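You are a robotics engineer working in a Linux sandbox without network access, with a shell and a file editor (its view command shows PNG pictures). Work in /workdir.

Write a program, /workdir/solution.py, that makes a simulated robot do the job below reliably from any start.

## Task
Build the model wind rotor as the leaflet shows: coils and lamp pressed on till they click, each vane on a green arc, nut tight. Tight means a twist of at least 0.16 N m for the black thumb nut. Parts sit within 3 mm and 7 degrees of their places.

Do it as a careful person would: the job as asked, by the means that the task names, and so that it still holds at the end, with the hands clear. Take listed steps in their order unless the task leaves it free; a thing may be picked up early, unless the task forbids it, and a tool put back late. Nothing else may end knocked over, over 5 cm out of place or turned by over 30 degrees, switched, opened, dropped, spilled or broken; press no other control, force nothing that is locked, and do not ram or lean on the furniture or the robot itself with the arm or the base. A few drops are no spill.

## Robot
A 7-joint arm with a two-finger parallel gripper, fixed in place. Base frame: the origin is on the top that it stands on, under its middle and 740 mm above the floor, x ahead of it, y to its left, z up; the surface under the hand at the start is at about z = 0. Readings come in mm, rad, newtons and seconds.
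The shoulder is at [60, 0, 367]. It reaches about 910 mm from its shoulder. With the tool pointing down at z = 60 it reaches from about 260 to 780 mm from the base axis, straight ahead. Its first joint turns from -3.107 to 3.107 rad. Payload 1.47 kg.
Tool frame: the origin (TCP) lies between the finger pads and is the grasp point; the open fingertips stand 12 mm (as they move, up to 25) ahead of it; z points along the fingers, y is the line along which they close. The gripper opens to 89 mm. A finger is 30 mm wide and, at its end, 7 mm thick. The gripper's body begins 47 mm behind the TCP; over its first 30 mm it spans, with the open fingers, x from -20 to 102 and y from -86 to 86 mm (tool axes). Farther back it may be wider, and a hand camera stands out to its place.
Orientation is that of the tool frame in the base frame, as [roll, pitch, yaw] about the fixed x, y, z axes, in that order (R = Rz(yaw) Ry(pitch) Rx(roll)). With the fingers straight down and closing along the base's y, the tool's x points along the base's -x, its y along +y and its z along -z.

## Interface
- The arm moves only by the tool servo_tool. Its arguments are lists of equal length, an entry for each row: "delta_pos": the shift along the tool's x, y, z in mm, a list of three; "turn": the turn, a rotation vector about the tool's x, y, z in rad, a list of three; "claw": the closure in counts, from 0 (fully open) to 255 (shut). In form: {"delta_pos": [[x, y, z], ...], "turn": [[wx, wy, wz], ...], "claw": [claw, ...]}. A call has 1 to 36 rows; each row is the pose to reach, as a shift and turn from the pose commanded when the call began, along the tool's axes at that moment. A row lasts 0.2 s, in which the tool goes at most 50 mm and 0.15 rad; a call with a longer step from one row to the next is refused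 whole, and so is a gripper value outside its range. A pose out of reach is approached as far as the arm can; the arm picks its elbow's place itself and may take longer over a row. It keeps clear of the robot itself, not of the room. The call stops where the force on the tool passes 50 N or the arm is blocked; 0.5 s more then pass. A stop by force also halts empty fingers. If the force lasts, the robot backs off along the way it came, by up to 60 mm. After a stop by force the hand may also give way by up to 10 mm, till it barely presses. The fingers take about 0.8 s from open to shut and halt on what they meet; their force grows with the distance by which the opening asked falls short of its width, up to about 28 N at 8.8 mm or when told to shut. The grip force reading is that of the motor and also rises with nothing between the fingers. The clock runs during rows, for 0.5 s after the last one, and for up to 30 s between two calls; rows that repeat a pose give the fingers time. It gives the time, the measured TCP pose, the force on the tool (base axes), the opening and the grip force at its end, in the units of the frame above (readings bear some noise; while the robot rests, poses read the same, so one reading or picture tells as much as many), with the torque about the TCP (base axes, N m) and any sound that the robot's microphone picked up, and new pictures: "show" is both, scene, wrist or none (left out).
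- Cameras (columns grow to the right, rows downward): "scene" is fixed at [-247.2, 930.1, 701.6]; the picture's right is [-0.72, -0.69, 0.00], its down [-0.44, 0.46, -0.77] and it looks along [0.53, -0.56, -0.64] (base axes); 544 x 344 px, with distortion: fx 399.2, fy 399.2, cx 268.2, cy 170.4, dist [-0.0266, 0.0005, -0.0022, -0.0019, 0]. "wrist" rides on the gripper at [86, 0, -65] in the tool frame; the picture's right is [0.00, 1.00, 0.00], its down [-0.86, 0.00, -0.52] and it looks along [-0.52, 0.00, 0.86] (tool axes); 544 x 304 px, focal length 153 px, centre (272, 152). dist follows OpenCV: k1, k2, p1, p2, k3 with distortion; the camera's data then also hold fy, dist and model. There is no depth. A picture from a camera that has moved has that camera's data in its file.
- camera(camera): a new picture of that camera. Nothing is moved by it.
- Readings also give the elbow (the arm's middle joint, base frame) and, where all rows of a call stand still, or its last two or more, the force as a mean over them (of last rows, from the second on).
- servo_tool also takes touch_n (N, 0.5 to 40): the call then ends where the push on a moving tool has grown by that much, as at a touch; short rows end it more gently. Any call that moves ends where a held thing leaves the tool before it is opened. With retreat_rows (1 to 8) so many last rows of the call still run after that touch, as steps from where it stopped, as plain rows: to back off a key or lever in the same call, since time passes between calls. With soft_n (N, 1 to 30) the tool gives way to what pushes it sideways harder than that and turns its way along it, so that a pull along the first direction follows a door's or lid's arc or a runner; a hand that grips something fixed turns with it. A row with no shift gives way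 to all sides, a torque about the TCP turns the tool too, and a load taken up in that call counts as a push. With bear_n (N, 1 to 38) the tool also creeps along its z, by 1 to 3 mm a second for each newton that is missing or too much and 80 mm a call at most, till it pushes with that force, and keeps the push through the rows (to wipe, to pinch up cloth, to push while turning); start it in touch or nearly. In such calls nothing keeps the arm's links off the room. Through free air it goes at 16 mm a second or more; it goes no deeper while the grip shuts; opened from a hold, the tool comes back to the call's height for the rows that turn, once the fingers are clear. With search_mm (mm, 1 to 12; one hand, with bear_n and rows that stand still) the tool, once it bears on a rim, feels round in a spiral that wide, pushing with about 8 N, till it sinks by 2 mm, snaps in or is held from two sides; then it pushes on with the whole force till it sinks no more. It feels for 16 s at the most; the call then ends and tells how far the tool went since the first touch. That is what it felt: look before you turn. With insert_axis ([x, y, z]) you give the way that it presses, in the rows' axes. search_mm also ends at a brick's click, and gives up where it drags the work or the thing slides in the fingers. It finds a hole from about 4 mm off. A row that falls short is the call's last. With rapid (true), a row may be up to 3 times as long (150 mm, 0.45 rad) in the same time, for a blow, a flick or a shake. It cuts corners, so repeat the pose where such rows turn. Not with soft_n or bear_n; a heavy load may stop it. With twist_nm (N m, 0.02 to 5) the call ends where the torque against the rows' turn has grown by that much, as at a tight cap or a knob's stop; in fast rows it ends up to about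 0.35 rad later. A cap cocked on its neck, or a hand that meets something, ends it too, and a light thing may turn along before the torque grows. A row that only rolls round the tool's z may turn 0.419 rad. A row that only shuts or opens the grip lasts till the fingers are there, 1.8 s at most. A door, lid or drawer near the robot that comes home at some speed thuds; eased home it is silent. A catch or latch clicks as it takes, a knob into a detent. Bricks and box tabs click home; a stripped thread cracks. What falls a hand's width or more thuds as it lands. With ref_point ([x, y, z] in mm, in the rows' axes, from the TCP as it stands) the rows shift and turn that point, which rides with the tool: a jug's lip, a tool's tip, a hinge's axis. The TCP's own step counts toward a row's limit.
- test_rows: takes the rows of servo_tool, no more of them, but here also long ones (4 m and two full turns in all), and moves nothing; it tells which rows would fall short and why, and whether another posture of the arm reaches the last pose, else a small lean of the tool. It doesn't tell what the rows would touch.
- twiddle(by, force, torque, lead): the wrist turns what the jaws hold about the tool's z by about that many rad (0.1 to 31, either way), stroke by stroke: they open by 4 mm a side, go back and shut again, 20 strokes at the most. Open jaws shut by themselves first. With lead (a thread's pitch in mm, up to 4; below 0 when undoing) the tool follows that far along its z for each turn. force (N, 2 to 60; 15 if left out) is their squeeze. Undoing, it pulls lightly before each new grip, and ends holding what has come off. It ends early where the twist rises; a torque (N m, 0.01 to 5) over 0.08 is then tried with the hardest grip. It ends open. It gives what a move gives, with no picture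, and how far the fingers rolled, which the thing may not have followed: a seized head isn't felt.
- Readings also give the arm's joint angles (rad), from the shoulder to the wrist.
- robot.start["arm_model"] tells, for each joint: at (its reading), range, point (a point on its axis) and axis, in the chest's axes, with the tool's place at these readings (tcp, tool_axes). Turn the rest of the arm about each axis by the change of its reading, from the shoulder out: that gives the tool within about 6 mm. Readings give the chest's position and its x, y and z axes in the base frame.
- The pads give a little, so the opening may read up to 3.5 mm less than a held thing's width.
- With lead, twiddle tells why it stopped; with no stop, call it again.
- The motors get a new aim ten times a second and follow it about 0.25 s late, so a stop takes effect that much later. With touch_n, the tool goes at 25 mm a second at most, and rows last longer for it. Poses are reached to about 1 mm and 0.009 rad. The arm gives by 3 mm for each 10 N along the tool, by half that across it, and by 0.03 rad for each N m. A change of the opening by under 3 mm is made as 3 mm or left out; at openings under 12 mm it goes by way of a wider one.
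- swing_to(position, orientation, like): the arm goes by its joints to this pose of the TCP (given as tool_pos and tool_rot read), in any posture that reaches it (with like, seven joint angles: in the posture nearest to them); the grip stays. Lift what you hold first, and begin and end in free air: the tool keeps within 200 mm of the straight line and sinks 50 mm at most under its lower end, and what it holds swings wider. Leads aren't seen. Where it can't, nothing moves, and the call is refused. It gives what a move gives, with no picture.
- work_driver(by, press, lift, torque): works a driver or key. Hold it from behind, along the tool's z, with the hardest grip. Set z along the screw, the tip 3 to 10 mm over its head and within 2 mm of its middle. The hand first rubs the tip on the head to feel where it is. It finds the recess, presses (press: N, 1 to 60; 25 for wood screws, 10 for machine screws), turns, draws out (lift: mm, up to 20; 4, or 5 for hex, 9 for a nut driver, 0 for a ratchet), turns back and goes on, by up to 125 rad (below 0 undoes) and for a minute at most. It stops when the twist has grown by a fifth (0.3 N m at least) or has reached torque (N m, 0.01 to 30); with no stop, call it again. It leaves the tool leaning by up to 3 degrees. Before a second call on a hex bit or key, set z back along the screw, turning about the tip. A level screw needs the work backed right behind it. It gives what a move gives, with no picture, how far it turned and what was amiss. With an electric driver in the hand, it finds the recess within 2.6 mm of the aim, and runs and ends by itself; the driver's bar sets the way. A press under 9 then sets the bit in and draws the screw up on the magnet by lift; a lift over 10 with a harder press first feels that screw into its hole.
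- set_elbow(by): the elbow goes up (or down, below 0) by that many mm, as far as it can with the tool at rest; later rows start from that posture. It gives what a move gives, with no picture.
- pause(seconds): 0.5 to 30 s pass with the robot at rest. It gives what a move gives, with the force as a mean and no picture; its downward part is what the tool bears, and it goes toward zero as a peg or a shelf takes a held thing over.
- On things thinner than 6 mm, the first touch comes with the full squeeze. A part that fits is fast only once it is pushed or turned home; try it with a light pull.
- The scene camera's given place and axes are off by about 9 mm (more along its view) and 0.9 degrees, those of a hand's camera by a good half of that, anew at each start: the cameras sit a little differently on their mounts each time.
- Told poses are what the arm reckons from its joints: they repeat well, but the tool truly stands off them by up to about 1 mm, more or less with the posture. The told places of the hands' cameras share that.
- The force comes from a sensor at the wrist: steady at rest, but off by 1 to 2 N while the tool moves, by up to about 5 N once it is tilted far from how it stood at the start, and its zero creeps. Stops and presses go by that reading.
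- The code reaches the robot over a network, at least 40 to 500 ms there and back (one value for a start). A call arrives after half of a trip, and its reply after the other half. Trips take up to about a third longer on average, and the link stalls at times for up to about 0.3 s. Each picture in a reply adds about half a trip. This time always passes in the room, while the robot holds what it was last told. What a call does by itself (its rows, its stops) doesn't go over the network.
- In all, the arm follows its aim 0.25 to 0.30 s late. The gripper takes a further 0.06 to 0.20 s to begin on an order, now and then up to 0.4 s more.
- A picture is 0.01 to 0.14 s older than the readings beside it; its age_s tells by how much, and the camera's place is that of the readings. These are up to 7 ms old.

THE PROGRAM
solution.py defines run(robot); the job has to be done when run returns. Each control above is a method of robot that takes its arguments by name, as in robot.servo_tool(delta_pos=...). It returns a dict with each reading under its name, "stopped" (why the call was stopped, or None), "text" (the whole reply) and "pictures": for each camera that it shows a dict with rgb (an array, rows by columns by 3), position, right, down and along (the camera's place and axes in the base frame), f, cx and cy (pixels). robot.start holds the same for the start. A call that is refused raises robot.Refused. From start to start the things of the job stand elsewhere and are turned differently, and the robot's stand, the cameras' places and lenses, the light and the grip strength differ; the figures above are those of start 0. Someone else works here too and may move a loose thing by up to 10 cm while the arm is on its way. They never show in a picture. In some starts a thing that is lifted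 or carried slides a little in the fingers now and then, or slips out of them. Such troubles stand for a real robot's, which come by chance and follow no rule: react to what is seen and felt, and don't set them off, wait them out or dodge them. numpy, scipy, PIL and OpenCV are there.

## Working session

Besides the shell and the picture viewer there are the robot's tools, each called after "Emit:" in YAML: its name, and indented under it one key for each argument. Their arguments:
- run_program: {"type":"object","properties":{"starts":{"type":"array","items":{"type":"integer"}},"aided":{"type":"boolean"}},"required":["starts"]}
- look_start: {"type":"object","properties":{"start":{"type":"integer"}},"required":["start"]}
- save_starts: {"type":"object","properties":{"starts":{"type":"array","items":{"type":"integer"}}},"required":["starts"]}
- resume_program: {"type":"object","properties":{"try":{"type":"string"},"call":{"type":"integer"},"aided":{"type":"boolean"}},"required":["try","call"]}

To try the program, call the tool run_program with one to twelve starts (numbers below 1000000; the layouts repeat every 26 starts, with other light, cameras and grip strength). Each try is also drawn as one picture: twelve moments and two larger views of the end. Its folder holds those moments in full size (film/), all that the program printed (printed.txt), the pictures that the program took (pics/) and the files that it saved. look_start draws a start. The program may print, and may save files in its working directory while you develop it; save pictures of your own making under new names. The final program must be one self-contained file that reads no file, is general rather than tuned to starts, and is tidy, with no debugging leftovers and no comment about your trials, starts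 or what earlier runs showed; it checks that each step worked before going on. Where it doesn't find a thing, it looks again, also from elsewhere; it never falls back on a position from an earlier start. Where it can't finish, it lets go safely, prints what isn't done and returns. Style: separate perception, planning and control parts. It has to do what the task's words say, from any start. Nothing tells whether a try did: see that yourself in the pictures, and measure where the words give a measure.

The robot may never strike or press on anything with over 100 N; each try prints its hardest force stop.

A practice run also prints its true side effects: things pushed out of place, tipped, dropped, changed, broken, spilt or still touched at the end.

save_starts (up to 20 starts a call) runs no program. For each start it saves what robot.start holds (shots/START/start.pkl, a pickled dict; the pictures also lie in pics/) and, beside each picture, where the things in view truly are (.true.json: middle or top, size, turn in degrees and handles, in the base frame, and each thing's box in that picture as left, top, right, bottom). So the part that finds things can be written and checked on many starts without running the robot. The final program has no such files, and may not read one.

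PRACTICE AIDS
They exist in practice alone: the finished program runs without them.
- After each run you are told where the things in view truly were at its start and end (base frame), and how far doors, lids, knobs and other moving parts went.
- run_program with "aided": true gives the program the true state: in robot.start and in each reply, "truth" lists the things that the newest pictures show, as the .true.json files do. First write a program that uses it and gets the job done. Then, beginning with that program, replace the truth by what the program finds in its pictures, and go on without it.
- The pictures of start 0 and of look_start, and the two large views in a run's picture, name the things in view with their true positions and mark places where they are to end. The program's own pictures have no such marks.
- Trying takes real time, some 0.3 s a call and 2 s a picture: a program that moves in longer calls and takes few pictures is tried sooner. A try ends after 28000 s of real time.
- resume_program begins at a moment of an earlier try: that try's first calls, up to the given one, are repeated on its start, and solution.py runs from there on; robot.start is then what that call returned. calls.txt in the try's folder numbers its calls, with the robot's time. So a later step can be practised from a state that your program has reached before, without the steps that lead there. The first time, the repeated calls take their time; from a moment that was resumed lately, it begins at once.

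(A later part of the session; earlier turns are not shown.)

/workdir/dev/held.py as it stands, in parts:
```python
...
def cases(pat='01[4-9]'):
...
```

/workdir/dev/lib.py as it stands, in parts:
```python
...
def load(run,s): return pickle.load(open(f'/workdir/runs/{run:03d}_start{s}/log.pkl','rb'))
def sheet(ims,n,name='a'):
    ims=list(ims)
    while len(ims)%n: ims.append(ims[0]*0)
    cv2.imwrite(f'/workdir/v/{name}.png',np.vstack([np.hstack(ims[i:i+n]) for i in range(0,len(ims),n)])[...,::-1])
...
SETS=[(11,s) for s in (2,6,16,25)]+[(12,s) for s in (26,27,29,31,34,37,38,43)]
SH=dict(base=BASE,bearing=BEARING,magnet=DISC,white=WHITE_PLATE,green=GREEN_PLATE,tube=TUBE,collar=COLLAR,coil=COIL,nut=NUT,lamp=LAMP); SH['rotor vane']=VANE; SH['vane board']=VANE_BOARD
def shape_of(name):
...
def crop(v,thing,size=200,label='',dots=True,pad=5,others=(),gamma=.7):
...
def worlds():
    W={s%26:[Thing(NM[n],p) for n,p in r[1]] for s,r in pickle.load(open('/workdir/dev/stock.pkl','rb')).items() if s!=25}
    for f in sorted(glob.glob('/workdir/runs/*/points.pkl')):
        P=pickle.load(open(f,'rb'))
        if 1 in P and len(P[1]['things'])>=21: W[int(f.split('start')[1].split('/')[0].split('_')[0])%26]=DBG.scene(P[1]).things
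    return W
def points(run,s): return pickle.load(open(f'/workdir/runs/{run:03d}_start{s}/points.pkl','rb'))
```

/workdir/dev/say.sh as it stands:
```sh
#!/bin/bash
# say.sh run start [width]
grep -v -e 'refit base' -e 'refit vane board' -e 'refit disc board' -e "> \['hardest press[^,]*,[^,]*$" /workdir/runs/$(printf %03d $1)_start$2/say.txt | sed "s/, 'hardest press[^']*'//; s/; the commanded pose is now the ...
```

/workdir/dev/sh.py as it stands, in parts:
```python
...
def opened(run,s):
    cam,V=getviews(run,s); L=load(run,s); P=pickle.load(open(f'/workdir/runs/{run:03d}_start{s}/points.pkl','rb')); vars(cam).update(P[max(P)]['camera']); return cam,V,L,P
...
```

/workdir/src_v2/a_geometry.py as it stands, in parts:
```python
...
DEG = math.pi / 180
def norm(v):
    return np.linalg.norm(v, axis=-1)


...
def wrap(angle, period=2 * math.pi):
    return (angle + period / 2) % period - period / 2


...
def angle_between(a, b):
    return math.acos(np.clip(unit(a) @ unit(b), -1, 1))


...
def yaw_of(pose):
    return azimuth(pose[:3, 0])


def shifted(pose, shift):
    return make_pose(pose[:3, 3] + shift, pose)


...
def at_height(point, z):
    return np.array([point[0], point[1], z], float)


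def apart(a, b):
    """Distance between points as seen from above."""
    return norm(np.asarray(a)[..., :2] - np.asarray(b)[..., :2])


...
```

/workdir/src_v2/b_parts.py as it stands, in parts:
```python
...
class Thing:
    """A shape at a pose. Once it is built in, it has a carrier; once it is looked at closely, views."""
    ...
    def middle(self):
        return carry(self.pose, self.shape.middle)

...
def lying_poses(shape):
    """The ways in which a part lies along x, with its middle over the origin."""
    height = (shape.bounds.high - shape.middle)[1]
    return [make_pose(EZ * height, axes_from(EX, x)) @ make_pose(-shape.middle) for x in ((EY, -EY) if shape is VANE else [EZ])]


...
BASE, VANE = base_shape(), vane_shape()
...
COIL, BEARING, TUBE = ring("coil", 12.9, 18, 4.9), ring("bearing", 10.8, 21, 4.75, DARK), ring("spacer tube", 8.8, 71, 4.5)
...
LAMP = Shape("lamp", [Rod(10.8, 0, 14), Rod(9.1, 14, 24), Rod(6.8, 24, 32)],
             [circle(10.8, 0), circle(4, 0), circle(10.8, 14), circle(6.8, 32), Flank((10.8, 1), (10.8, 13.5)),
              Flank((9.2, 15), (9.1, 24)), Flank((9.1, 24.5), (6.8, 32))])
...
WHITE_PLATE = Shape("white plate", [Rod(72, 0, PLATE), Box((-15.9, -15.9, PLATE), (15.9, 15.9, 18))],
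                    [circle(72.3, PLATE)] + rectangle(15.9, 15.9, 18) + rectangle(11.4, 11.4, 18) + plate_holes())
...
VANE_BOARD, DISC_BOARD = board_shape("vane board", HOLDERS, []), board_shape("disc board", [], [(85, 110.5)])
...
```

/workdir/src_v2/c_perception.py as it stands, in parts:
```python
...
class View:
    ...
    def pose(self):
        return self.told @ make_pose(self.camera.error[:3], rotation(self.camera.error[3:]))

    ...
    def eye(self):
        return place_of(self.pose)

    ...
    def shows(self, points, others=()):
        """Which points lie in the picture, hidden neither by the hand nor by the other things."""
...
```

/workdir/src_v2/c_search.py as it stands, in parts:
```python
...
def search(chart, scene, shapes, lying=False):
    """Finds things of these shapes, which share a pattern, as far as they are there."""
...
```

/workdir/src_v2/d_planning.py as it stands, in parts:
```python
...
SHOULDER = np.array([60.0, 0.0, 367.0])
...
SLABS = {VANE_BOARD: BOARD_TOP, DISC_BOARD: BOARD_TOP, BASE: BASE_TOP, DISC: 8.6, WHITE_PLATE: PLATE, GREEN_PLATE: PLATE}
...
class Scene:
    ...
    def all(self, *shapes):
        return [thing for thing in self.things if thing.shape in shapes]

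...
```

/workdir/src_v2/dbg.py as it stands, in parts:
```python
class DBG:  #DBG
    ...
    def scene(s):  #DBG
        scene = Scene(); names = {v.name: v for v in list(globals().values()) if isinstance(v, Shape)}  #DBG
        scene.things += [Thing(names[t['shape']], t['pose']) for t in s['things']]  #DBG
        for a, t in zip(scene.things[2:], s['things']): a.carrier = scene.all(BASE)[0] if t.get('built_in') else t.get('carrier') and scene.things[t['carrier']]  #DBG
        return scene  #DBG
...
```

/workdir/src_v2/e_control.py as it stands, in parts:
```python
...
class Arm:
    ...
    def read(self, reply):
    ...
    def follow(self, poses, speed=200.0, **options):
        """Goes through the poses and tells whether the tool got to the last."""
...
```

```bash
cd /workdir && cat dev/sh.py dev/held.py; cat /tmp/h3.py; dev/say.sh 20 21 170 | sed -n '114,128p'
```

```text
# sh.py size run:start:idx[:dots] ... : crops round the held/noted thing
import os
exec(open('/workdir/dev/lib.py').read())
NM={v.name:v for v in list(globals().values()) if isinstance(v,Shape)}
@functools.cache
def opened(run,s):
    cam,V=getviews(run,s); L=load(run,s); P=pickle.load(open(f'/workdir/runs/{run:03d}_start{s}/points.pkl','rb')); vars(cam).update(P[max(P)]['camera']); return cam,V,L,P
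if __name__=='__main__':
    ims=[]; size=int(sys.argv[1])
    for a in sys.argv[2:]:
        a=a.split(':'); run,s,i=map(int,a[:3]); cam,V,L,P=opened(run,s); v,l=V[i],L[i]
        if 'shape' in l and a[3:]!=['w']:
            t=Thing(NM[l['shape']],v.tool@l['load'] if 'load' in l else l['thing']); ims.append(crop(v,t,size,':'.join(a)+l['tag'],a[3:]!=['0'],pad=int(os.environ.get("PAD",30))))
        else: ims.append(cv2.resize((255*(v.rgb[:,120:424]/255)**.7).astype('u1'),(size,size),interpolation=cv2.INTER_CUBIC))
    sheet(ims,min(len(ims),1280//size))
# in-hand benchmark: first 'over' picture after each grip
exec(open('/workdir/dev/lib.py').read()); import re,collections
def cases(pat='01[4-9]'):
    for d in sorted(glob.glob(f'/workdir/runs/{pat}_start*')):
        run,s=int(d.split('/')[-1][:3]),int(d.split('start')[1].split('_')[0])
        try: cam,V=getviews(run,s); L=load(run,s); P=points(run,s)
        except Exception as e: continue
        if (run,s)==(17,13): continue
        vars(cam).update(P[max(P)]['camera']); fresh=False
        for line in open(d+'/say.txt'):
            w=line.split()
            if len(w)<3: continue
            if w[2]=='pre': lying=60<int((re.findall(r'tilt (\d+)',line)+[0])[0])<120; pre=int(w[1][1:])
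            if w[2]=='gripped': fresh=True
            if w[2]=='load' and fresh:
                fresh=False; i=int(w[1][1:]); br=[np.array(x.replace(',',' ').split(),float) for x in re.findall(r'\[([^\]]*)\]',line)]
                if len(br)<4 or len(br[0])!=4 or 'load' not in L[i]: continue
                sh=NM[L[i]['shape']]; R=rotation(br[2]*DEG); off=make_pose(br[1]+sh.middle-R@sh.middle,R); seen=V[i].tool@L[i]['load']
                truth=Thing(sh,seen).middle-br[3]; sc=DBG.scene(P[min(L[i]['step'],max(P))])
                down=(L[pre]['thing'][:3,:3]*0+V[pre].tool[:3,:3]).T@-EZ
                yield f'{run}:{s}:{i}',V[i],Thing(sh,seen@inverse(off)),Thing(sh,seen),truth,lying,(sc,yaw_of(seen)/DEG-float((re.findall(r'yaw (\S+)',line)+[0])[0]),re.findall(r'tilt (\d+)',line))
if __name__=='__main__':
    G=collections.defaultdict(list)
    for name,v,prior,old,truth,lying,down in cases():
        ray=unit(prior.middle-v.eye); F=axes_from(ray,v.tool[:3,1])[:,[0,1,2]]
        G[prior.shape.name,lying].append((name,(prior.middle-truth)@F,(old.middle-truth)@F,ray[2]))
    for k,g in G.items():
        a=np.array([x[1] for x in g]); b=np.array([x[2] for x in g]); print(k,len(g),'prior(side,across,ray)',a.mean(0),a.std(0),'fit',b.mean(0),b.std(0))
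        if k[1]:
            for x in g: print('   ',x[0],np.round(x[1],1),np.round(x[2],1),round(x[3],1))
import sys; sys.argv=['x']; __name__='x'
exec(open('/workdir/dev/held.py').read())
G=collections.defaultdict(list)
for name,v,prior,old,truth,lying,(sc,yaw,tilt) in cases('01[3-9]'):
    F=axes_from(EZ,v.tool[:3,1]); per=180 if prior.shape is VANE else 90
    row=[]
    for slide,pitch in (0,0),(5,0),(4,5):
        p=Thing(prior.shape,turned(shifted(prior.pose,EZ*slide),v.tool[:3,1]*pitch*DEG,carry(v.tool,EZ*18)))
        s=Thing(p.shape,held_pose(p,v,[])); 
        row+=list((s.middle-truth)@F)+[wrap(yaw_of(s.pose)/DEG-yaw,per)*(prior.shape.size>45),rotvec(s.pose@inverse(prior.pose))@F[:,0]/DEG]
    row=list((prior.middle-truth)@F)+[wrap(yaw_of(prior.pose)/DEG-yaw,per)*(prior.shape.size>45),0]+row
    G[prior.shape.name,lying].append(row)
    if abs(np.array(row[5:8])).max()>2 or abs(np.array(row[8:10])).max()>3: print('  ',name,prior.shape.name,lying,np.round(row[:10],1),tilt)
for k,g in G.items(): print(k,len(g),*np.round(np.sqrt((np.array(g)**2).mean(0)),1).reshape(4,5))
849 #81 ===== 12 vane
862 #83 inspect vane -> vane 0.78 [311 529.4 19.5] [0.6 0.4 -1 ]  ERR[0 0.4 -0.5] yaw 0.0 tilt 89
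871 #85 inspect vane -> vane 0.81 [272.5 310.2 16.1] [-0.4 -0.1 -0.3]  ERR[-0.5 -0.8 0.1] yaw -0.1 tilt 90
880 #86 pre 0.8 ERR[-0.4 -0.8 -0 ] yaw -0.1 tilt 90 [1.6 0.7 0 2.7 1 -0.9 0.4] cost 0.7 0.7
888 #86 gripped 43.5 [1.5 -0.2 -1.2] [0.6 0.8 -0.6]
892 #86 swing refused it found no way there; nothing moved [1.6 0.2 0.1 2.8 1.5 -0.8 -0.2] [1.4 0.5 0 2.2 1.2 0.1 0.1]
903 #87 load [69, 69, 0, 0] [-0 0 -0] [0 0 0] ERR[0.2 -0.6 -0.1] yaw -0.5 tilt 179
903 #87 refit holes 0.74 0.81 [0.5 0.3 0 ] -0.0 
909 #87 sink -2 False [-0.2 0 -0.1] [-0.3 -1.1 0.6]
922 #89 inspect vane -> vane 0.75 [345.3 457.3 57.3] [-1.2 0.4 -0 ] level ERR[0.3 -0.7 0.3] yaw -1.1 tilt 180
927 #90 pre 0.75 ERR[0.2 -0.6 0.3] yaw -0.6 tilt 180 [1 0.4 0 2.1 0.2 0.4 -0.7] cost 0.0 0.0
936 #90 gripped 19.5 [0.2 0.1 -0.6] [-0.1 0.2 -0.7]
947 #91 load [62, 63, 0, 0] [-2.2 0 0.1] [0 4 0] ERR[-0.8 -2.8 1.4] yaw -0.4 tilt 180
947 #91 refit white plate 0.83 0.82 [-0 0.1 -0 ] 0.08 ERR[-0.3 -0.5 -0 ] yaw 0.5 tilt 0
952 #91 sink -2 False [0.6 0.2 7.2] [0.5 0 1.3]
```

```bash
cd /workdir && export OMP_NUM_THREADS=1 && PAD=14 python3 dev/sh.py 420 20:15:83 20:21:91 20:15:73 20:15:83:0 20:21:91:0 20:15:73:0
```

```text
(no output)
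```

View /workdir/v/a.png

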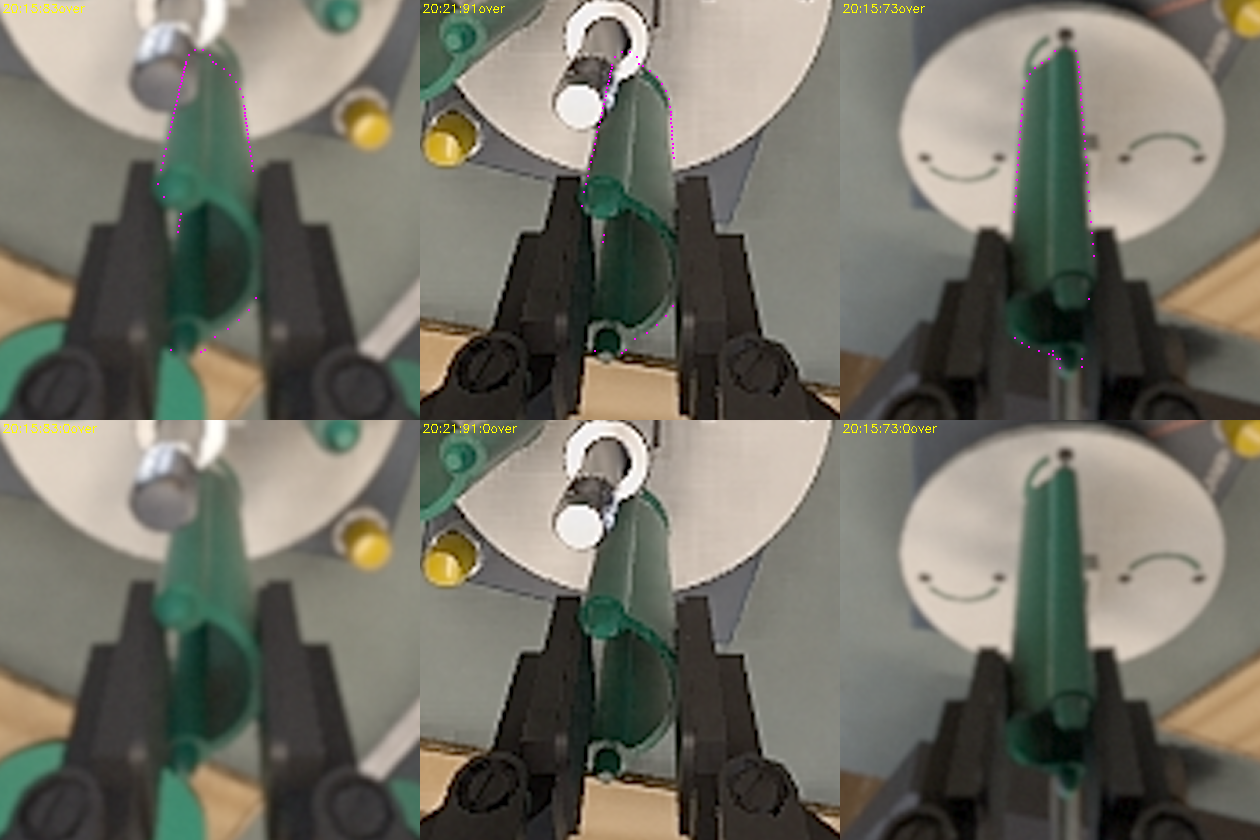

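```bash
cd /workdir && export OMP_NUM_THREADS=1
cat > /tmp/s1.py <<'E'
import sys; sys.argv=['x']; __name__='x'
exec(open('/workdir/dev/held.py').read())
n=collections.Counter()
for name,v,prior,old,truth,lying,(sc,yaw,tilt) in cases('0[12][0-9]'):
    n[name.rsplit(':',1)[0]]+=1
    d=(truth-prior.middle); t=int(tilt[0]); t=min(t,180-t)
    per=180 if prior.shape is VANE else 90
    dy=wrap(yaw-yaw_of(prior.pose)/DEG,per)*(prior.shape.size>45)
    acc=norm(old.middle-prior.middle)
    if norm(d)>2.2 or t>2 or abs(dy)>3 or (acc>1.5 and prior.shape not in SLABS): print(name,prior.shape.name,'L' if lying else 'U','tool',np.round(d@v.tool[:3,:3],1),'dz %.1f'%d[2],'tilt',t,'yaw %.1f'%dy,'accepted %.1f'%acc,'left %.1f'%norm(old.middle-truth))
print(n)
E
timeout 500 python3 /tmp/s1.py
```

```text
16:34:24 vane L tool [ 0.1 -0.8  2.8] dz -2.1 tilt 1 yaw -6.2 accepted 4.1 left 1.8
17:1:23 lamp L tool [-0.3  0.1 -1.3] dz 1.3 tilt 85 yaw 0.0 accepted 0.1 left 1.2
17:1:27 lamp L tool [-0.5  0.3  0.3] dz 0.1 tilt 0 yaw 0.0 accepted 2.8 left 2.4
17:1:55 magnet disc U tool [2.  0.5 2.4] dz -3.1 tilt 4 yaw 0.1 accepted 3.8 left 1.1
17:1:76 vane L tool [ 0.7 -0.6 -0.8] dz 0.1 tilt 4 yaw 4.4 accepted 0.5 left 1.3
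17:1:83 vane U tool [0.4 0.6 0.9] dz -1.0 tilt 1 yaw -0.7 accepted 2.3 left 1.2
17:1:96 vane U tool [-0.2 -1.1  0.5] dz -0.5 tilt 1 yaw -1.0 accepted 5.6 left 5.1
17:1:106 vane U tool [0.4 0.3 1.2] dz -1.1 tilt 0 yaw -1.0 accepted 3.2 left 2.3
17:11:23 lamp L tool [ 0.1  0.  -0. ] dz 0.0 tilt 88 yaw 0.0 accepted 2.1 left 2.2
17:11:27 lamp L tool [ 0.6  0.4 -0.3] dz 0.7 tilt 0 yaw -0.0 accepted 4.6 left 3.9
17:12:23 lamp L tool [ 0.5 -0.2  2.6] dz -1.9 tilt 2 yaw -0.0 accepted 10.5 left 11.0
17:12:38 vane L tool [ 0.5 -1.3  1. ] dz -1.0 tilt 89 yaw 0.9 accepted 0.7 left 1.1
17:3:23 lamp L tool [0.9 1.1 2.6] dz -2.5 tilt 1 yaw 0.0 accepted 2.9 left 1.7
17:3:65 vane L tool [ 2.2  0.3 -0.1] dz -1.5 tilt 0 yaw -2.0 accepted 2.0 left 3.4
17:3:69 vane U tool [-1.4  0.9  0.2] dz 0.1 tilt 1 yaw -0.4 accepted 2.2 left 2.4
17:3:75 vane L tool [-1.2  0.   0.7] dz -1.4 tilt 1 yaw 0.1 accepted 3.3 left 4.6
17:3:79 vane U tool [-0.4  0.1  1. ] dz -1.1 tilt 1 yaw -0.6 accepted 2.2 left 1.1
17:3:85 vane L tool [0.6 0.3 0.5] dz -0.8 tilt 0 yaw 0.9 accepted 2.1 left 2.3
17:3:95 vane L tool [0.7 0.3 0.9] dz -1.1 tilt 2 yaw 0.9 accepted 1.9 left 2.4
17:3:105 green plate U tool [-0.5  0.3 -0.1] dz 0.1 tilt 0 yaw 15.1 accepted 0.7 left 0.7
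17:3:116 green plate U tool [-0.7  0.8  1.2] dz -1.2 tilt 0 yaw -30.3 accepted 1.2 left 0.7
17:3:123 green plate U tool [-0.5 -0.3 -0.1] dz 0.1 tilt 0 yaw -15.5 accepted 0.3 left 0.8
17:3:130 green plate U tool [ 0.2  0.9 -0.7] dz 0.7 tilt 0 yaw -44.8 accepted 0.7 left 0.8
17:3:137 green plate U tool [0.2 0.6 0.1] dz -0.1 tilt 1 yaw 15.1 accepted 0.9 left 0.8
17:5:48 lamp L tool [ 0.4 -0.4 -0.2] dz 0.4 tilt 0 yaw 0.0 accepted 7.9 left 7.5
17:5:98 coil U tool [-0.4 -0.   0.1] dz 0.1 tilt 0 yaw -0.0 accepted 1.6 left 1.7
17:7:37 coil U tool [-0.7 -0.2  0. ] dz 0.2 tilt 0 yaw -0.0 accepted 1.6 left 1.5
17:7:49 magnet disc U tool [1.8 0.4 2.6] dz -3.1 tilt 4 yaw -0.3 accepted 2.9 left 0.5
17:7:68 vane L tool [-0.6 -0.2  0.3] dz 0.2 tilt 0 yaw -1.9 accepted 2.8 left 2.2
17:7:72 vane U tool [-0.2 -0.2  3.4] dz -3.3 tilt 2 yaw 0.3 accepted 1.4 left 2.4
17:7:125 vane L tool [-0.9  0.5  1.7] dz -0.6 tilt 1 yaw -4.1 accepted 3.9 left 2.2
17:7:137 vane L tool [-0.3 -0.1  0.3] dz 0.1 tilt 0 yaw -2.6 accepted 2.2 left 1.8
17:7:149 vane U tool [-0.1 -0.1  0.8] dz -0.8 tilt 0 yaw -0.5 accepted 3.4 left 4.2
17:7:155 green plate U tool [ 0.1 -0.1 -0. ] dz -0.0 tilt 0 yaw 30.8 accepted 0.3 left 0.4
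17:9:23 lamp L tool [ 0.4  0.  -0.1] dz -0.2 tilt 11 yaw -0.0 accepted 2.3 left 1.8
17:9:78 vane L tool [ 1.5 -0.6  0.1] dz -1.1 tilt 1 yaw -0.1 accepted 2.5 left 3.2
17:9:82 vane U tool [-0.4 -0.7  0.8] dz -0.7 tilt 2 yaw 0.7 accepted 1.8 left 2.5
17:9:88 vane L tool [1.8 0.1 0.2] dz -1.4 tilt 0 yaw -8.0 accepted 2.1 left 3.4
17:9:156 vane L tool [ 0.2 -0.7  1.8] dz -1.2 tilt 1 yaw 0.6 accepted 3.3 left 2.6
17:9:160 vane U tool [-0.7 -0.4  1.4] dz -1.5 tilt 0 yaw 0.2 accepted 2.7 left 1.3
17:9:164 vane L tool [ 0.9 -0.3  1.3] dz -1.5 tilt 1 yaw -0.6 accepted 4.0 left 3.9
17:9:168 vane U tool [ 1.3 -0.4  2.4] dz -2.6 tilt 0 yaw -0.2 accepted 3.3 left 1.2
17:9:174 green plate U tool [ 1.1 -0.4 -0.2] dz -0.0 tilt 0 yaw 30.1 accepted 0.7 left 0.6Traceback (most recent call last):
  File "/tmp/s1.py", line 4, in <module>
    for name,v,prior,old,truth,lying,(sc,yaw,tilt) in cases('0[12][0-9]'):
                                                      ~~~~~^^^^^^^^^^^^^^
  File "<string>", line 19, in cases
KeyError: 0
```

```bash
cd /workdir && export OMP_NUM_THREADS=1 && sed -i "s/sc=DBG.scene(P\[min(L\[i\]\['step'\],max(P))\])/sc=DBG.scene(P.get(L[i]['step'],P[max(P)]))/" dev/held.py && sed -i "s/0\[12\]\[0-9\]/02[0-9]/" /tmp/s1.py && timeout 500 python3 /tmp/s1.py; grep -h -i -e slid -e slip runs/020_start*/printed.txt runs/017_start*/printed.txt | head; ls runs/020_start15
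```

```text
20:15:23 lamp L tool [-1.2 -0.5 -0.1] dz 0.9 tilt 10 yaw 0.0 accepted 0.0 left 1.3
20:15:83 vane U tool [ 0.  -0.4  1.5] dz -1.5 tilt 0 yaw -0.0 accepted 2.2 left 3.0
20:15:103 vane U tool [-0.5 -0.6  1. ] dz -0.9 tilt 1 yaw 0.0 accepted 2.3 left 2.0
20:15:113 vane U tool [ 0.5 -0.4  0.3] dz -0.4 tilt 1 yaw 0.9 accepted 4.5 left 5.0
20:15:129 vane U tool [-0.4  1.1  0.4] dz -0.3 tilt 1 yaw -0.4 accepted 8.4 left 8.0
20:15:165 vane L tool [ 1.2 -0.4  0.4] dz -1.1 tilt 1 yaw -3.1 accepted 0.0 left 1.3
20:15:175 vane L tool [8.3 0.3 5.8] dz -10.0 tilt 4 yaw -1.2 accepted 10.1 left 3.6
20:15:179 vane U tool [ 0.2 -0.9  1.2] dz -1.1 tilt 1 yaw -0.3 accepted 4.5 left 5.3
20:15:207 vane U tool [1.  0.1 1.1] dz -1.4 tilt 0 yaw -0.7 accepted 2.2 left 3.1
20:15:215 vane U tool [-0.6 -0.2  2.3] dz -1.9 tilt 1 yaw 0.2 accepted 0.0 left 2.4
20:15:227 vane L tool [0.5 0.  1. ] dz -1.0 tilt 89 yaw 0.1 accepted 0.0 left 1.1
20:15:231 vane L tool [0.9 0.  0.4] dz -0.9 tilt 89 yaw -0.2 accepted 0.0 left 1.0
20:15:235 vane L tool [ 0.6  0.6 -0.3] dz -0.1 tilt 90 yaw -0.2 accepted 0.0 left 0.9
20:15:239 vane L tool [ 0.7 -0.5 -0.5] dz 0.0 tilt 89 yaw -0.1 accepted 0.0 left 1.0
20:15:243 vane L tool [ 0.5 -0.1  0. ] dz -0.3 tilt 89 yaw 0.0 accepted 0.0 left 0.5
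20:15:247 vane L tool [ 0.2 -0.5  0.5] dz -0.5 tilt 89 yaw -0.2 accepted 0.0 left 0.7
20:18:23 lamp L tool [2.  0.1 0.6] dz -1.7 tilt 88 yaw 0.0 accepted 0.0 left 2.1
20:18:27 lamp L tool [ 0.1  1.2 -0.1] dz 0.1 tilt 7 yaw 0.0 accepted 0.0 left 1.2
20:18:55 magnet disc U tool [2.9 0.3 3. ] dz -4.1 tilt 5 yaw 0.0 accepted 3.5 left 0.9
20:18:61 white plate U tool [ 1.3 -0.2  1.2] dz -1.7 tilt 3 yaw 0.0 accepted 1.7 left 0.5
20:18:101 vane L tool [0.6 6.6 1.5] dz -1.5 tilt 10 yaw 1.0 accepted 0.0 left 6.8
20:19:47 coil L tool [ 1.1 -0.1 -0.5] dz 0.1 tilt 88 yaw 0.0 accepted 0.0 left 1.2
20:19:89 vane L tool [ 1.  -0.4 -2.1] dz 0.8 tilt 0 yaw -4.8 accepted 0.0 left 2.4
20:19:115 vane U tool [ 0.3 -0.6  0.8] dz -0.9 tilt 0 yaw 0.7 accepted 2.0 left 1.2
20:20:23 lamp L tool [0.5 0.3 3.3] dz -3.3 tilt 90 yaw 0.0 accepted 2.0 left 1.4
20:20:91 vane U tool [ 0.5 -1.6  1.3] dz -1.4 tilt 1 yaw 0.8 accepted 2.3 left 3.4
20:20:99 vane L tool [ 0.3 -1.7  1.8] dz -1.5 tilt 1 yaw 0.8 accepted 0.0 left 2.5
20:21:23 lamp L tool [-0.3 -0.9  0.9] dz -0.5 tilt 9 yaw 0.0 accepted 0.0 left 1.3
20:21:91 vane U tool [-0.7 -1.3  1.2] dz -1.3 tilt 0 yaw 0.4 accepted 2.2 left 3.2
20:21:119 vane L tool [-2.3  0.5  1.1] dz 0.9 tilt 4 yaw 6.3 accepted 1.3 left 1.5
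20:21:135 vane U tool [ 19.7  -0.2 -18.1] dz 21.8 tilt 42 yaw -0.5 accepted 0.0 left 26.8
20:21:167 vane L tool [-1.   0.6  1.4] dz -0.3 tilt 1 yaw 7.5 accepted 0.0 left 1.8
20:21:180 vane L tool [ 0.1 -0.2  1.5] dz -1.1 tilt 1 yaw -5.9 accepted 0.0 left 1.5
20:21:184 vane U tool [ 0.6 -1.4  0.8] dz -0.9 tilt 1 yaw 0.3 accepted 4.5 left 5.2
20:21:200 vane L tool [-0.4 -0.7  0.1] dz 0.1 tilt 0 yaw 3.4 accepted 0.0 left 0.8
20:21:204 vane U tool [-1.7  0.2  1.4] dz -1.0 tilt 3 yaw -0.3 accepted 0.0 left 2.1
20:21:216 vane U tool [3.6 0.5 1.9] dz -2.6 tilt 1 yaw -3.5 accepted 0.0 left 4.1
Counter({'20:15': 32, '20:21': 28, '20:18': 21, '20:19': 20, '20:20': 20})
calls.txt
film
film.png
log.pkl
pics
points.pkl
printed.txt
say.txt
solution.py
```

```bash
cd /workdir && dev/say.sh 20 15 170 | sed -n '926,935p;944,1020p' | grep -v 'sink -2' | cut -c1-150; grep -n -B6 -A2 -i refus runs/020_start15/calls.txt | cut -c1-260 | tail -12
```

```text
3918 #217 SETBACK the vane didn't go on
3919 #218 load [53, 53, 0, 0] [0 -0 0] [0 0 0] ERR[-0.6 -2.6 0.4] yaw -0.2 tilt 7
3929 #219 load [59, 59, 0, 0] [0 -0 0] [0 0 0] ERR[0.7 1.9 0.6] yaw 0.5 tilt 7
3929 #219 refit holes 0.23 0.55 [0.2 1.2 0 ] 0.0 
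3978 #219 SETBACK row 1 steps farther than a row can; nothing moved
3979 #220 load [47, 47, 0, 0] [0 -0 0] [0 0 0] ERR[0.9 2.5 -0.2] yaw 0.3 tilt 7
3988 #221 load [50, 50, 0, 0] [0 -0 -0] [0 0 0] ERR[-1.4 -3.4 0.3] yaw 0.4 tilt 7
3988 #221 refit holes 0.11 0.5 [-0.8 -2.8 0 ] 0.0 
4094 #221 sink -1.5 False [0.1 -0.1 6 ] [-2.2 -1.2 -1.4]
4105 #221 > ['went: [-3.0, -4.2, -5.8]' SANK]
4105 #221 search [-2.8 -4.3 0.3] [-2 -1.2 -1.6]
4114 #223 round vane 1 0.91 [1.2 6.2 -3.6] ERR[0.3 1.2 -3.3] yaw 0.4 tilt 90
4114 #223 round thumb nut 2 0.48 [-0.6 0.5 -0 ] 
4114 #223 round vane 1 0.75 [-5.8 13.6 0 ] ERR[-7.1 7.3 0.5] yaw 2.1 tilt 0
4131 #225 inspect vane -> vane 0.75 [426.2 104.3 10.9] [-0.5 3 1.1]  ERR[-0.8 -0.7 0.9] yaw -0.5 tilt 90
4137 #226 pre 0.92 ERR[-0.8 -0.6 0.5] yaw -0.5 tilt 90 [0.2 0.3 0.1 2.5 0 0.3 -0.8] cost 0.22 0.19
4145 #226 gripped 43.2 [-0.8 -0 -2.1] [-1.9 -1.3 -1.7]
4155 #227 load [80, 80, 0, 0] [-0 0 -0] [0 0 0] ERR[-0 -0.5 1 ] yaw -0.1 tilt 91
4159 #227 sink -8 False [-0.1 0.2 1.7] [-1.6 -1.6 -1.8]
4173 #229 inspect vane -> vane 0.7 [80.3 485.5 10.5] [0.3 0.5 0.9]  ERR[0.3 -0.5 0.5] yaw 0.1 tilt 90
4181 #230 pre 0.93 ERR[0.4 -0.5 -0 ] yaw 0.0 tilt 90 [1.5 1 0 1.3 -0 1.5 -0.1] cost 0.45 0.41
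4190 #230 gripped 43.5 [-1.1 -0.3 -1.6] [-1.7 -1 -2.1]
4195 #231 load [40, 40, 0, 0] [-0 -0 0] [0 0 0] ERR[0 -0.5 0.9] yaw 0.2 tilt 91
4199 #231 sink -8 False [-0.2 1.1 0.5] [-1.4 -1.1 -1.7]
4213 #233 inspect vane -> vane 0.68 [51.3 365.3 11.3] [1.3 0.3 1.7]  ERR[0.3 -0.7 1.3] yaw -0.3 tilt 90
4221 #234 pre 0.92 ERR[0.3 -0.5 -0.1] yaw -0.4 tilt 90 [1.5 0.6 0 1.9 0 1.2 0 ] cost 0.43 0.41
4230 #234 gripped 43.5 [-0.7 0.1 -1.5] [-1.7 -1.1 -2.1]
4242 #235 load [34, 34, 0, 0] [-0 -0 0] [0 0 0] ERR[-0 0.9 0.1] yaw 0.2 tilt 90
4248 #235 sink -8 False [0.9 -0 0.3] [-1.4 -1.6 -1.8]
4262 #237 inspect vane -> vane 0.73 [305.8 -204.4 15.6] [0.8 0.6 -0 ]  ERR[-0.2 0.6 -0.4] yaw -0.3 tilt 90
4268 #238 pre 0.76 ERR[-0.3 0.5 -0.2] yaw -0.3 tilt 90 [-0.7 0.5 0 2.1 0 1.1 0 ] cost 0.42 0.41
4278 #238 gripped 43.5 [-0.7 -0.2 -2.2] [-1.6 -1.2 -2 ]
4290 #239 load [42, 42, 0, 0] [-0 -0 -0] [0 0 0] ERR[0.5 -0.9 0 ] yaw 0.1 tilt 91
4295 #239 sink -8 False [-0.3 -0.4 0.8] [-1.8 -0.9 -1.7]
4310 #241 inspect vane -> vane 0.7 [79.1 484.7 10.6] [-0.9 -0.3 1 ]  ERR[0.1 -0.3 0.6] yaw 0.3 tilt 90
4318 #242 pre 0.91 ERR[0.2 -0.3 0 ] yaw 0.3 tilt 90 [1.5 1 0 1.3 -0 1.5 -0.1] cost 0.46 0.41
4326 #242 gripped 43.5 [-1.2 -0.3 -1.8] [-1.7 -1 -1.8]
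4331 #243 load [47, 47, 0, 0] [-0 -0 0] [0 0 0] ERR[0.1 -0.4 0.3] yaw -0.0 tilt 91
4336 #243 sink -8 False [0.2 -0.1 0.8] [-1.7 -0.9 -1.8]
4350 #245 inspect vane -> vane 0.73 [50.5 364.4 10.2] [0.5 -0.6 0.6]  ERR[-0.5 -0.6 0.2] yaw -0.2 tilt 90
4357 #246 pre 0.88 ERR[-0.3 -0.6 -0.1] yaw -0.4 tilt 90 [1.6 0.6 -0 1.9 0 1.2 -0.1] cost 0.47 0.41
4366 #246 gripped 43.5 [-0.8 0.1 -2 ] [-1.7 -1.2 -1.9]
4368 #246 SETBACK the vane can't be taken
```

```bash
cd /workdir && export OMP_NUM_THREADS=1; cat dev/why.py; timeout 300 python3 dev/why.py runs/020_start15/points.pkl 17 vane 2>&1 | cut -c1-220 | head -30; awk '$0 ~ /397[0-9]\./' runs/020_start15/calls.txt | cut -c1-200 | tail -8; dev/say.sh 20 15 170 | sed -n '944,948p'
```

```text
# why.py points.pkl step shape : why no grasp
exec(open('/workdir/dev/lib.py').read()); import collections
NM={v.name:v for v in list(globals().values()) if isinstance(v,Shape)}
sc=DBG.scene(pickle.load(open(sys.argv[1],'rb'))[int(sys.argv[2])]); sh=NM[sys.argv[3]]
for t in sc.loose(sh):
    print(t.middle,'r',apart(t.middle,SHOULDER),'axis',t.pose[:3,2],'y',t.pose[:3,1],'covered',sc.covers(t))
    for th,grips,goal,sk in [([t],GRIPS[sh],None,13)]+list(detours(sc,[t])):
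        G=all_grasps(t,grips,sk); C=collections.Counter(); 
        for g in G:
            r=[DBG.nearest(sc,g.above(d),g.opening,None,[t]) for d in (.7,8,25,50)]; bad=[x for x in r if x=='ik' or x!='ok' and float(x.split()[-1])<.3]
            C[bad[0].rsplit(' ',1)[0] if bad else 'shut' if taking_effort(sc,g)==math.inf else 'closed' if not sc.is_open(g.above(45),g.opening) else 'OK' if not goal or any(goal.ranked(sc,Thing(sh,inverse(g.grip.pose)),g.grip.width+PLAY)) else 'noplace']+=1
            if C['OK']>3: break
        print(len(G),goal and len(goal.seats),dict(C))
[159.84 215.5    8.1 ] r 237.50616167424687 axis [-0.25  0.97 -0.03] y [-0.08 -0.05 -1.  ] covered False
0 None {}
1080 8 {'h-base': 272, 'ik': 436, 'h-table': 214, 'shut': 3, "h-robot'": 151, 'OK': 3, 'h-coil': 1}
6930 40 {'ik': 254, 'h-base': 348, "h-robot'": 279, 'h-table': 466, 'shut': 8, 'OK': 4, 'h-white ': 3}
[473.27 569.24  11.57] r 703.4418927611442 axis [-0.28  0.96  0.02] y [0.27 0.06 0.96] covered False
0 None {}
1080 8 {'ik': 768, 'h-table': 76, 'h-backdr': 212, 'arm': 2, 'shut': 7, 'OK': 4}
6930 42 {'ik': 4856, 'h-table': 1266, 'h-vane b': 79, 'shut': 183, 'noplace': 37, 'h-backdr': 499, 'arm': 10}
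[270.3  627.69   4.25] r 661.9794082611703 axis [-0.61  0.79  0.03] y [-0.35 -0.3   0.89] covered False
0 None {}
1080 8 {'ik': 527, 'h-table': 553}
6804 42 {'ik': 2485, 'h-table': 4299, 'h-vane b': 6, 'shut': 14}
[ 80.  485.    9.6] r 485.41219597368996 axis [0. 1. 0.] y [ 0.  0. -1.] covered False
0 None {}
1080 8 {'ik': 104, 'h-table': 17, 'OK': 4}
6930 42 {'OK': 4, 'ik': 26, 'closed': 2, 'h-table': 3, 'shut': 2}
3006 3972.0 s servo_tool
3007 3973.3 s servo_tool
3008 3974.2 s servo_tool
3009 3975.7 s servo_tool
3010 3976.9 s servo_tool
3011 3978.0 s servo_tool
3012 3979.5 s servo_tool
3013 3979.6 s camera
3970 #219 sink -2 False [-2.1 0.1 6.5] [-2.5 -1.1 -1.4]
3972 #219 sink -2 False [-1.9 0.2 6.5] [-2.3 -1.2 -1.2]
3975 #219 sink -2 False [-1.3 -0.3 6.5] [-2.3 -1.2 -1.3]
3976 #219 sink -2 False [-1.5 -0.3 6.5] [-2.6 -1.3 -0.9]
3978 #219 SETBACK row 1 steps farther than a row can; nothing moved
```

View /workdir/runs/020_start15/film.png

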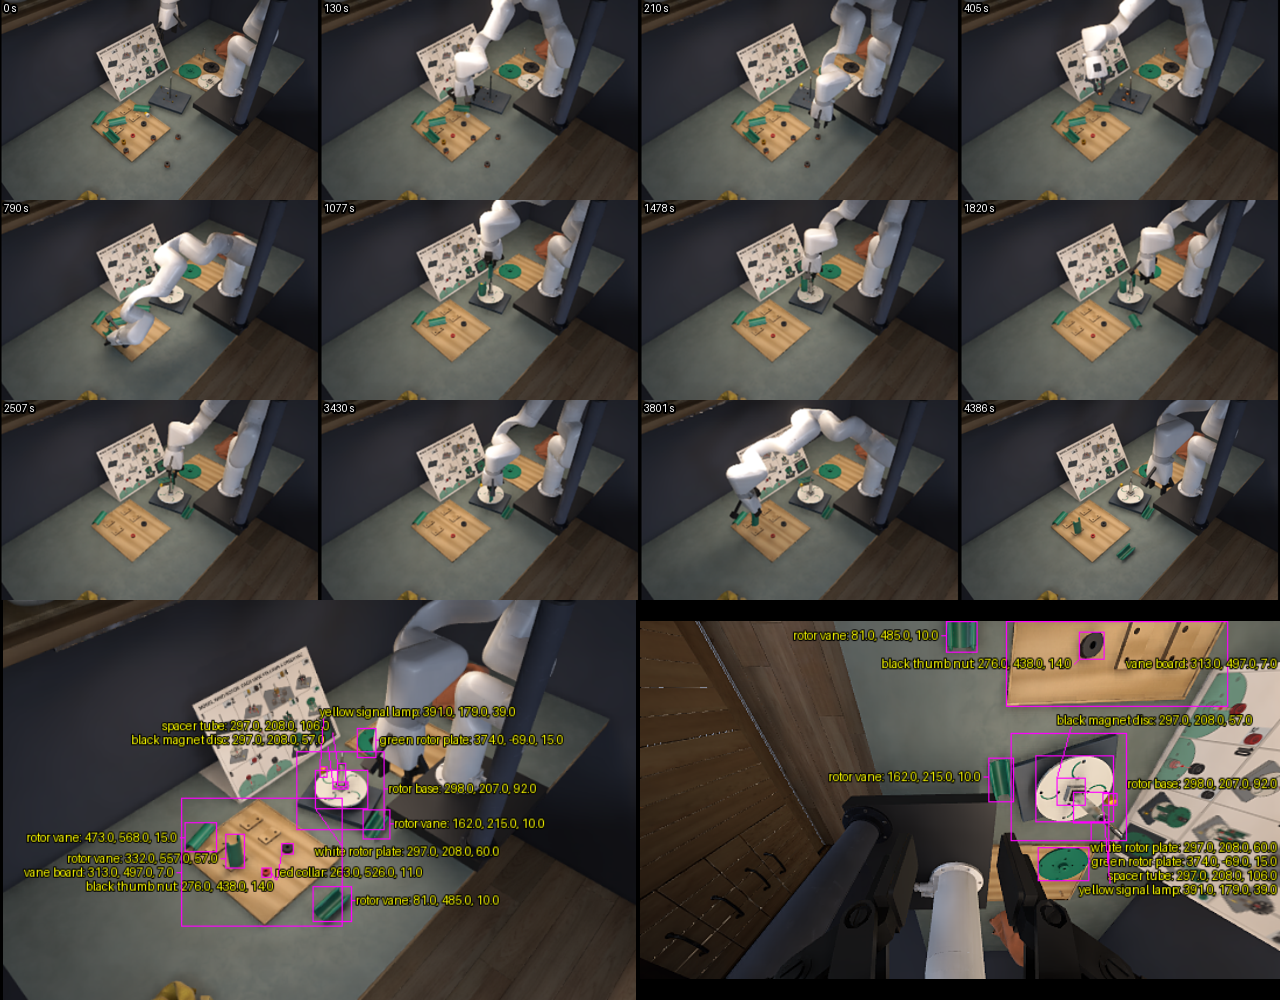

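```bash
cd /workdir && export OMP_NUM_THREADS=1; cat > /tmp/s2.py <<'E'
exec(open('/workdir/dev/lib.py').read()); import json
for s in 15,21,18,19,20:
    sc=DBG.scene(points(20,s)[17]); print(s,[(t.shape.name,'%.0e'%abs(t.pose[:3,:3]@t.pose[:3,:3].T-np.eye(3)).max()) for t in sc.all(BASE,VANE_BOARD,WHITE_PLATE)])
print(sorted(worlds()))
for s in range(26):
    T={}
    for f in glob.glob(f'shots/{s}/**/*.true.json',recursive=True):
        j=json.load(open(f)); j=j if isinstance(j,list) else j.get('things',j)
        for t in j: T[t['name'],tuple(t['centre'])]=t
    T=list(T.values()); V=[t for t in T if 'rotor vane' in t['name']]
    small=[t for t in T if any(k in t['name'] for k in('lamp','bearing','coil','nut','collar'))]
    print(s,len(V),len(small),'vanes r',[(int(apart(t['centre'],SHOULDER)),int(t['centre'][2]),int(t['tilt'])) for t in V],'close',[(a['name'].split()[-1],int(norm(np.subtract(a['centre'],b['centre'])))) for a in small+V for b in V if a is not b and norm(np.subtract(a['centre'],b['centre']))<38], 'far',[(a['name'].split()[-1],int(apart(a['centre'],SHOULDER))) for a in small if not 230<apart(a['centre'],SHOULDER)<660])
E
timeout 300 python3 /tmp/s2.py
```

```text
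15 [('vane board', '3e-01'), ('base', '1e-04'), ('white plate', '5e-02')]
21 [('vane board', '2e+00'), ('base', '3e-05'), ('white plate', '3e-01')]
18 [('vane board', '4e-08'), ('base', '1e-08'), ('white plate', '4e-06')]
19 [('vane board', '2e-05'), ('base', '8e-10'), ('white plate', '4e-07')]
20 [('vane board', '2e-08'), ('base', '4e-08'), ('white plate', '9e-07')]
[0, 1, 2, 3, 5, 6, 7, 8, 11, 12, 13, 14, 15, 16, 17, 18, 19, 20, 21]
0 4 7 vanes r [(763, 18, 90), (558, 18, 99), (836, 15, 90), (708, 18, 93)] close [] far [('bearing', 729), ('collar', 691), ('coil', 689)]
1 4 7 vanes r [(559, 17, 99), (495, 16, 90), (593, 15, 90), (306, 13, 90)] close [] far []
2 4 7 vanes r [(569, 11, 90), (364, 20, 89), (559, 20, 90), (358, 16, 90)] close [] far []
3 4 7 vanes r [(578, 13, 90), (307, 18, 90), (551, 20, 91), (408, 24, 90)] close [] far [('coil', 229)]
4 4 7 vanes r [(609, 15, 90), (367, 18, 81), (617, 13, 90), (522, 18, 87)] close [] far []
5 4 8 vanes r [(407, 16, 90), (475, 18, 93), (516, 19, 101), (428, 19, 86)] close [] far [('nut', 157)]
6 4 8 vanes r [(659, 13, 90), (554, 16, 90), (797, 19, 80), (625, 16, 90)] close [] far [('bearing', 680)]
7 4 7 vanes r [(569, 18, 90), (441, 13, 90), (673, 15, 90), (324, 15, 90)] close [] far []
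8 4 7 vanes r [(778, 18, 100), (565, 16, 82), (817, 15, 90), (602, 28, 87)] close [] far [('bearing', 702), ('coil', 676)]
9 4 7 vanes r [(661, 15, 90), (459, 16, 90), (595, 18, 90), (395, 18, 90)] close [] far []
10 4 7 vanes r [(687, 17, 82), (493, 18, 89), (534, 20, 87), (418, 15, 90)] close [] far []
11 4 7 vanes r [(543, 15, 90), (353, 18, 90), (616, 15, 90), (460, 17, 100)] close [] far []
12 4 7 vanes r [(588, 17, 98), (402, 18, 100), (685, 15, 90), (251, 10, 90)] close [] far []
13 4 7 vanes r [(612, 15, 90), (468, 16, 90), (663, 18, 91), (439, 10, 90)] close [] far []
14 4 7 vanes r [(643, 20, 90), (434, 17, 97), (497, 16, 90), (380, 19, 94)] close [] far []
15 4 7 vanes r [(705, 15, 90), (474, 20, 87), (662, 16, 90), (614, 20, 90)] close [] far []
16 4 8 vanes r [(555, 18, 90), (283, 13, 90), (482, 20, 93), (453, 20, 90)] close [] far []
17 4 7 vanes r [(591, 20, 87), (539, 17, 90), (652, 15, 90), (392, 16, 90)] close [] far []
18 4 7 vanes r [(615, 18, 90), (433, 16, 90), (593, 19, 81), (394, 20, 90)] close [] far []
19 4 7 vanes r [(605, 19, 97), (480, 24, 90), (631, 15, 90), (357, 18, 90)] close [] far []
20 4 7 vanes r [(593, 18, 97), (523, 20, 85), (608, 13, 90), (380, 19, 87)] close [] far []
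21 4 7 vanes r [(585, 20, 89), (376, 16, 90), (646, 17, 99), (388, 17, 83)] close [] far []
22 4 7 vanes r [(619, 10, 90), (408, 13, 90), (527, 21, 83), (425, 23, 99)] close [('lamp', 36)] far []
23 4 7 vanes r [(620, 13, 90), (429, 10, 90), (532, 16, 90), (358, 10, 90)] close [] far []
24 4 7 vanes r [(660, 18, 98), (429, 18, 90), (591, 24, 90), (452, 10, 90)] close [] far []
25 4 7 vanes r [(429, 29, 90), (236, 16, 90), (451, 19, 93), (459, 15, 90)] close [('lamp', 31)] far [('coil', 209), ('coil', 144)]
```

```bash
cd /workdir && export OMP_NUM_THREADS=1; cat > /tmp/s3.py <<'E'
exec(open('/workdir/dev/lib.py').read())
for run,s in (18,14),(19,14),(20,40):
    try: L=load(run,s)
    except Exception as e: print(e); continue
    last=None
    for i,l in enumerate(L):
        for t in l['truth'] or []:
            if 'lamp' in t['name'] and t['centre']!=last: last=t['centre']; print(run,s,i,l['time'],l['tag'],t['centre'],t['tilt'],t['yaw'])
print([ (t.shape.name,t.middle.round()) for t in DBG.scene(points(20,40)[1]).all(LAMP,BEARING,VANE)])
E
timeout 300 python3 /tmp/s3.py; dev/say.sh 20 40 170 | head -24
```

```text
18 14 13 67.9 green [424.0, 221.0, 10.0] 90 -176.0
20 40 13 57.9 green [424.0, 221.0, 10.0] 90 -176.0
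[('vane', array([429., 529.,  20.])), ('vane', array([426., 235.,  16.])), ('vane', array([314., 283.,  20.])), ('vane', array([357., 398.,  17.])), ('lamp', array([278., 515.,  24.])), ('bearing', array([260., 510.,  16.]))]
0 #-1 ===== -1 survey
24 #10 stock [5.5 0.8 -11.6 0 -0 0 ] [('whi', [77, 11, 4]), ('mag', [43, 4, 4]), ('van', [79, 68, 52, 48]), ('lam', [10]), ('lam', [17, 10, 8, 7, 5, 5, 4, 3]), ('coi', [6
61 #14 calibrated [3.3 -4.3 -14.5] [0 0 -0.2] [84.2 81.4 80.3 78.5] [78, 78, 78, 78, 78, 9, 15, 78, 78]
100 #17 base [358.7 80.4 -0 ] -72.32 0.78 ERR[-0.3 0.4 0.5] yaw 0.7 tilt 0
108 #19 inspect spacer tube -> spacer tube 0.61 [405.7 -308.2 41.5] [0.1 0.1 0 ] level ERR[0.7 -0.2 0.5] tilt 0
108 #19 ===== 0 clear
108 #19 ===== 1 lamp
124 #21 inspect lamp -> lamp 0.51 [277.1 513.7 28 ] [-0.6 -1 4.2]  
124 #21 round bearing 2 0.0 [-0.4 2.3 -0 ] ERR[-18.5 -1.4 -0.5] tilt 0
133 #22 pre 0.18  [1.2 0.7 0 1.8 -0.2 0.8 -2.1] cost 0.21 0.1
133 #22 SETBACK the lamp is no longer where it was
139 #24 round lamp 2 0.0 [-3.9 6.3 -6.9] 
147 #27 candidates [(([218., 457., 22]), U, (0.56)), (([218., 457., 22]), U, (0.56)), (([213., 454., 16]), L, (0.38)), (([224., 461., 16]), L, (0.37)), (([212., 452., 16]
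171 #29 inspect lamp -> bearing 0.8 [218.6 457.5 16.5] [0.1 0.6 -5.5] level ERR[-0.4 0.5 -0.5] tilt 0
190 #39 candidates []
236 #42 candidates []
267 #45 candidates []
303 #48 candidates [(([229., 433., 22]), U, (0.37))]
330 #50 inspect lamp -> lamp 0.0 [228.1 440.9 22 ] [-0.6 8.2 0 ] level 
330 #50 SETBACK the lamp wasn't found
346 #55 candidates [(([112., 725., 16]), U, (0.37))]
370 #57 inspect lamp -> bearing 0.37 [104.3 730.4 14.3] [-7.8 5.6 -1.7]  ERR[-114.7 273.4 -2.7] tilt 0
379 #59 inspect lamp -> bearing 0.73 [218.7 457.4 16.5] [-0 0.2 -5.5] level ERR[-0.3 0.4 -0.5] tilt 0
379 #59 SETBACK a part was not where it had been
```

```bash
cd /workdir && export OMP_NUM_THREADS=1; cat > /tmp/s4.py <<'E'
import sys; sys.argv=['x']; __name__='x'
exec(open('/workdir/dev/sh.py').read())
cam,V,L,P=opened(20,40); p=np.array([424,221,10.])
t=Thing(LAMP,shifted(lying_poses(LAMP)[0],at_height(p,0)))
c=[(norm(v.eye-p),v.i) for v in V[:120] if v.shows(p[None]).all()]
c.sort(); ims=[]; used=[]
for d,i in c:
    if all(angle_between(V[i].eye-p,u)>.4 for u in used) and len(ims)<7: used.append(V[i].eye-p); ims.append(crop(V[i],t,320,'%d d%d'%(i,d),False,pad=int(9000/d)))
ims.append(crop(V[13],t,320,'13',False,pad=25))
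sheet(ims,4)
E
timeout 300 python3 /tmp/s4.py
```

```text
(no output)
```

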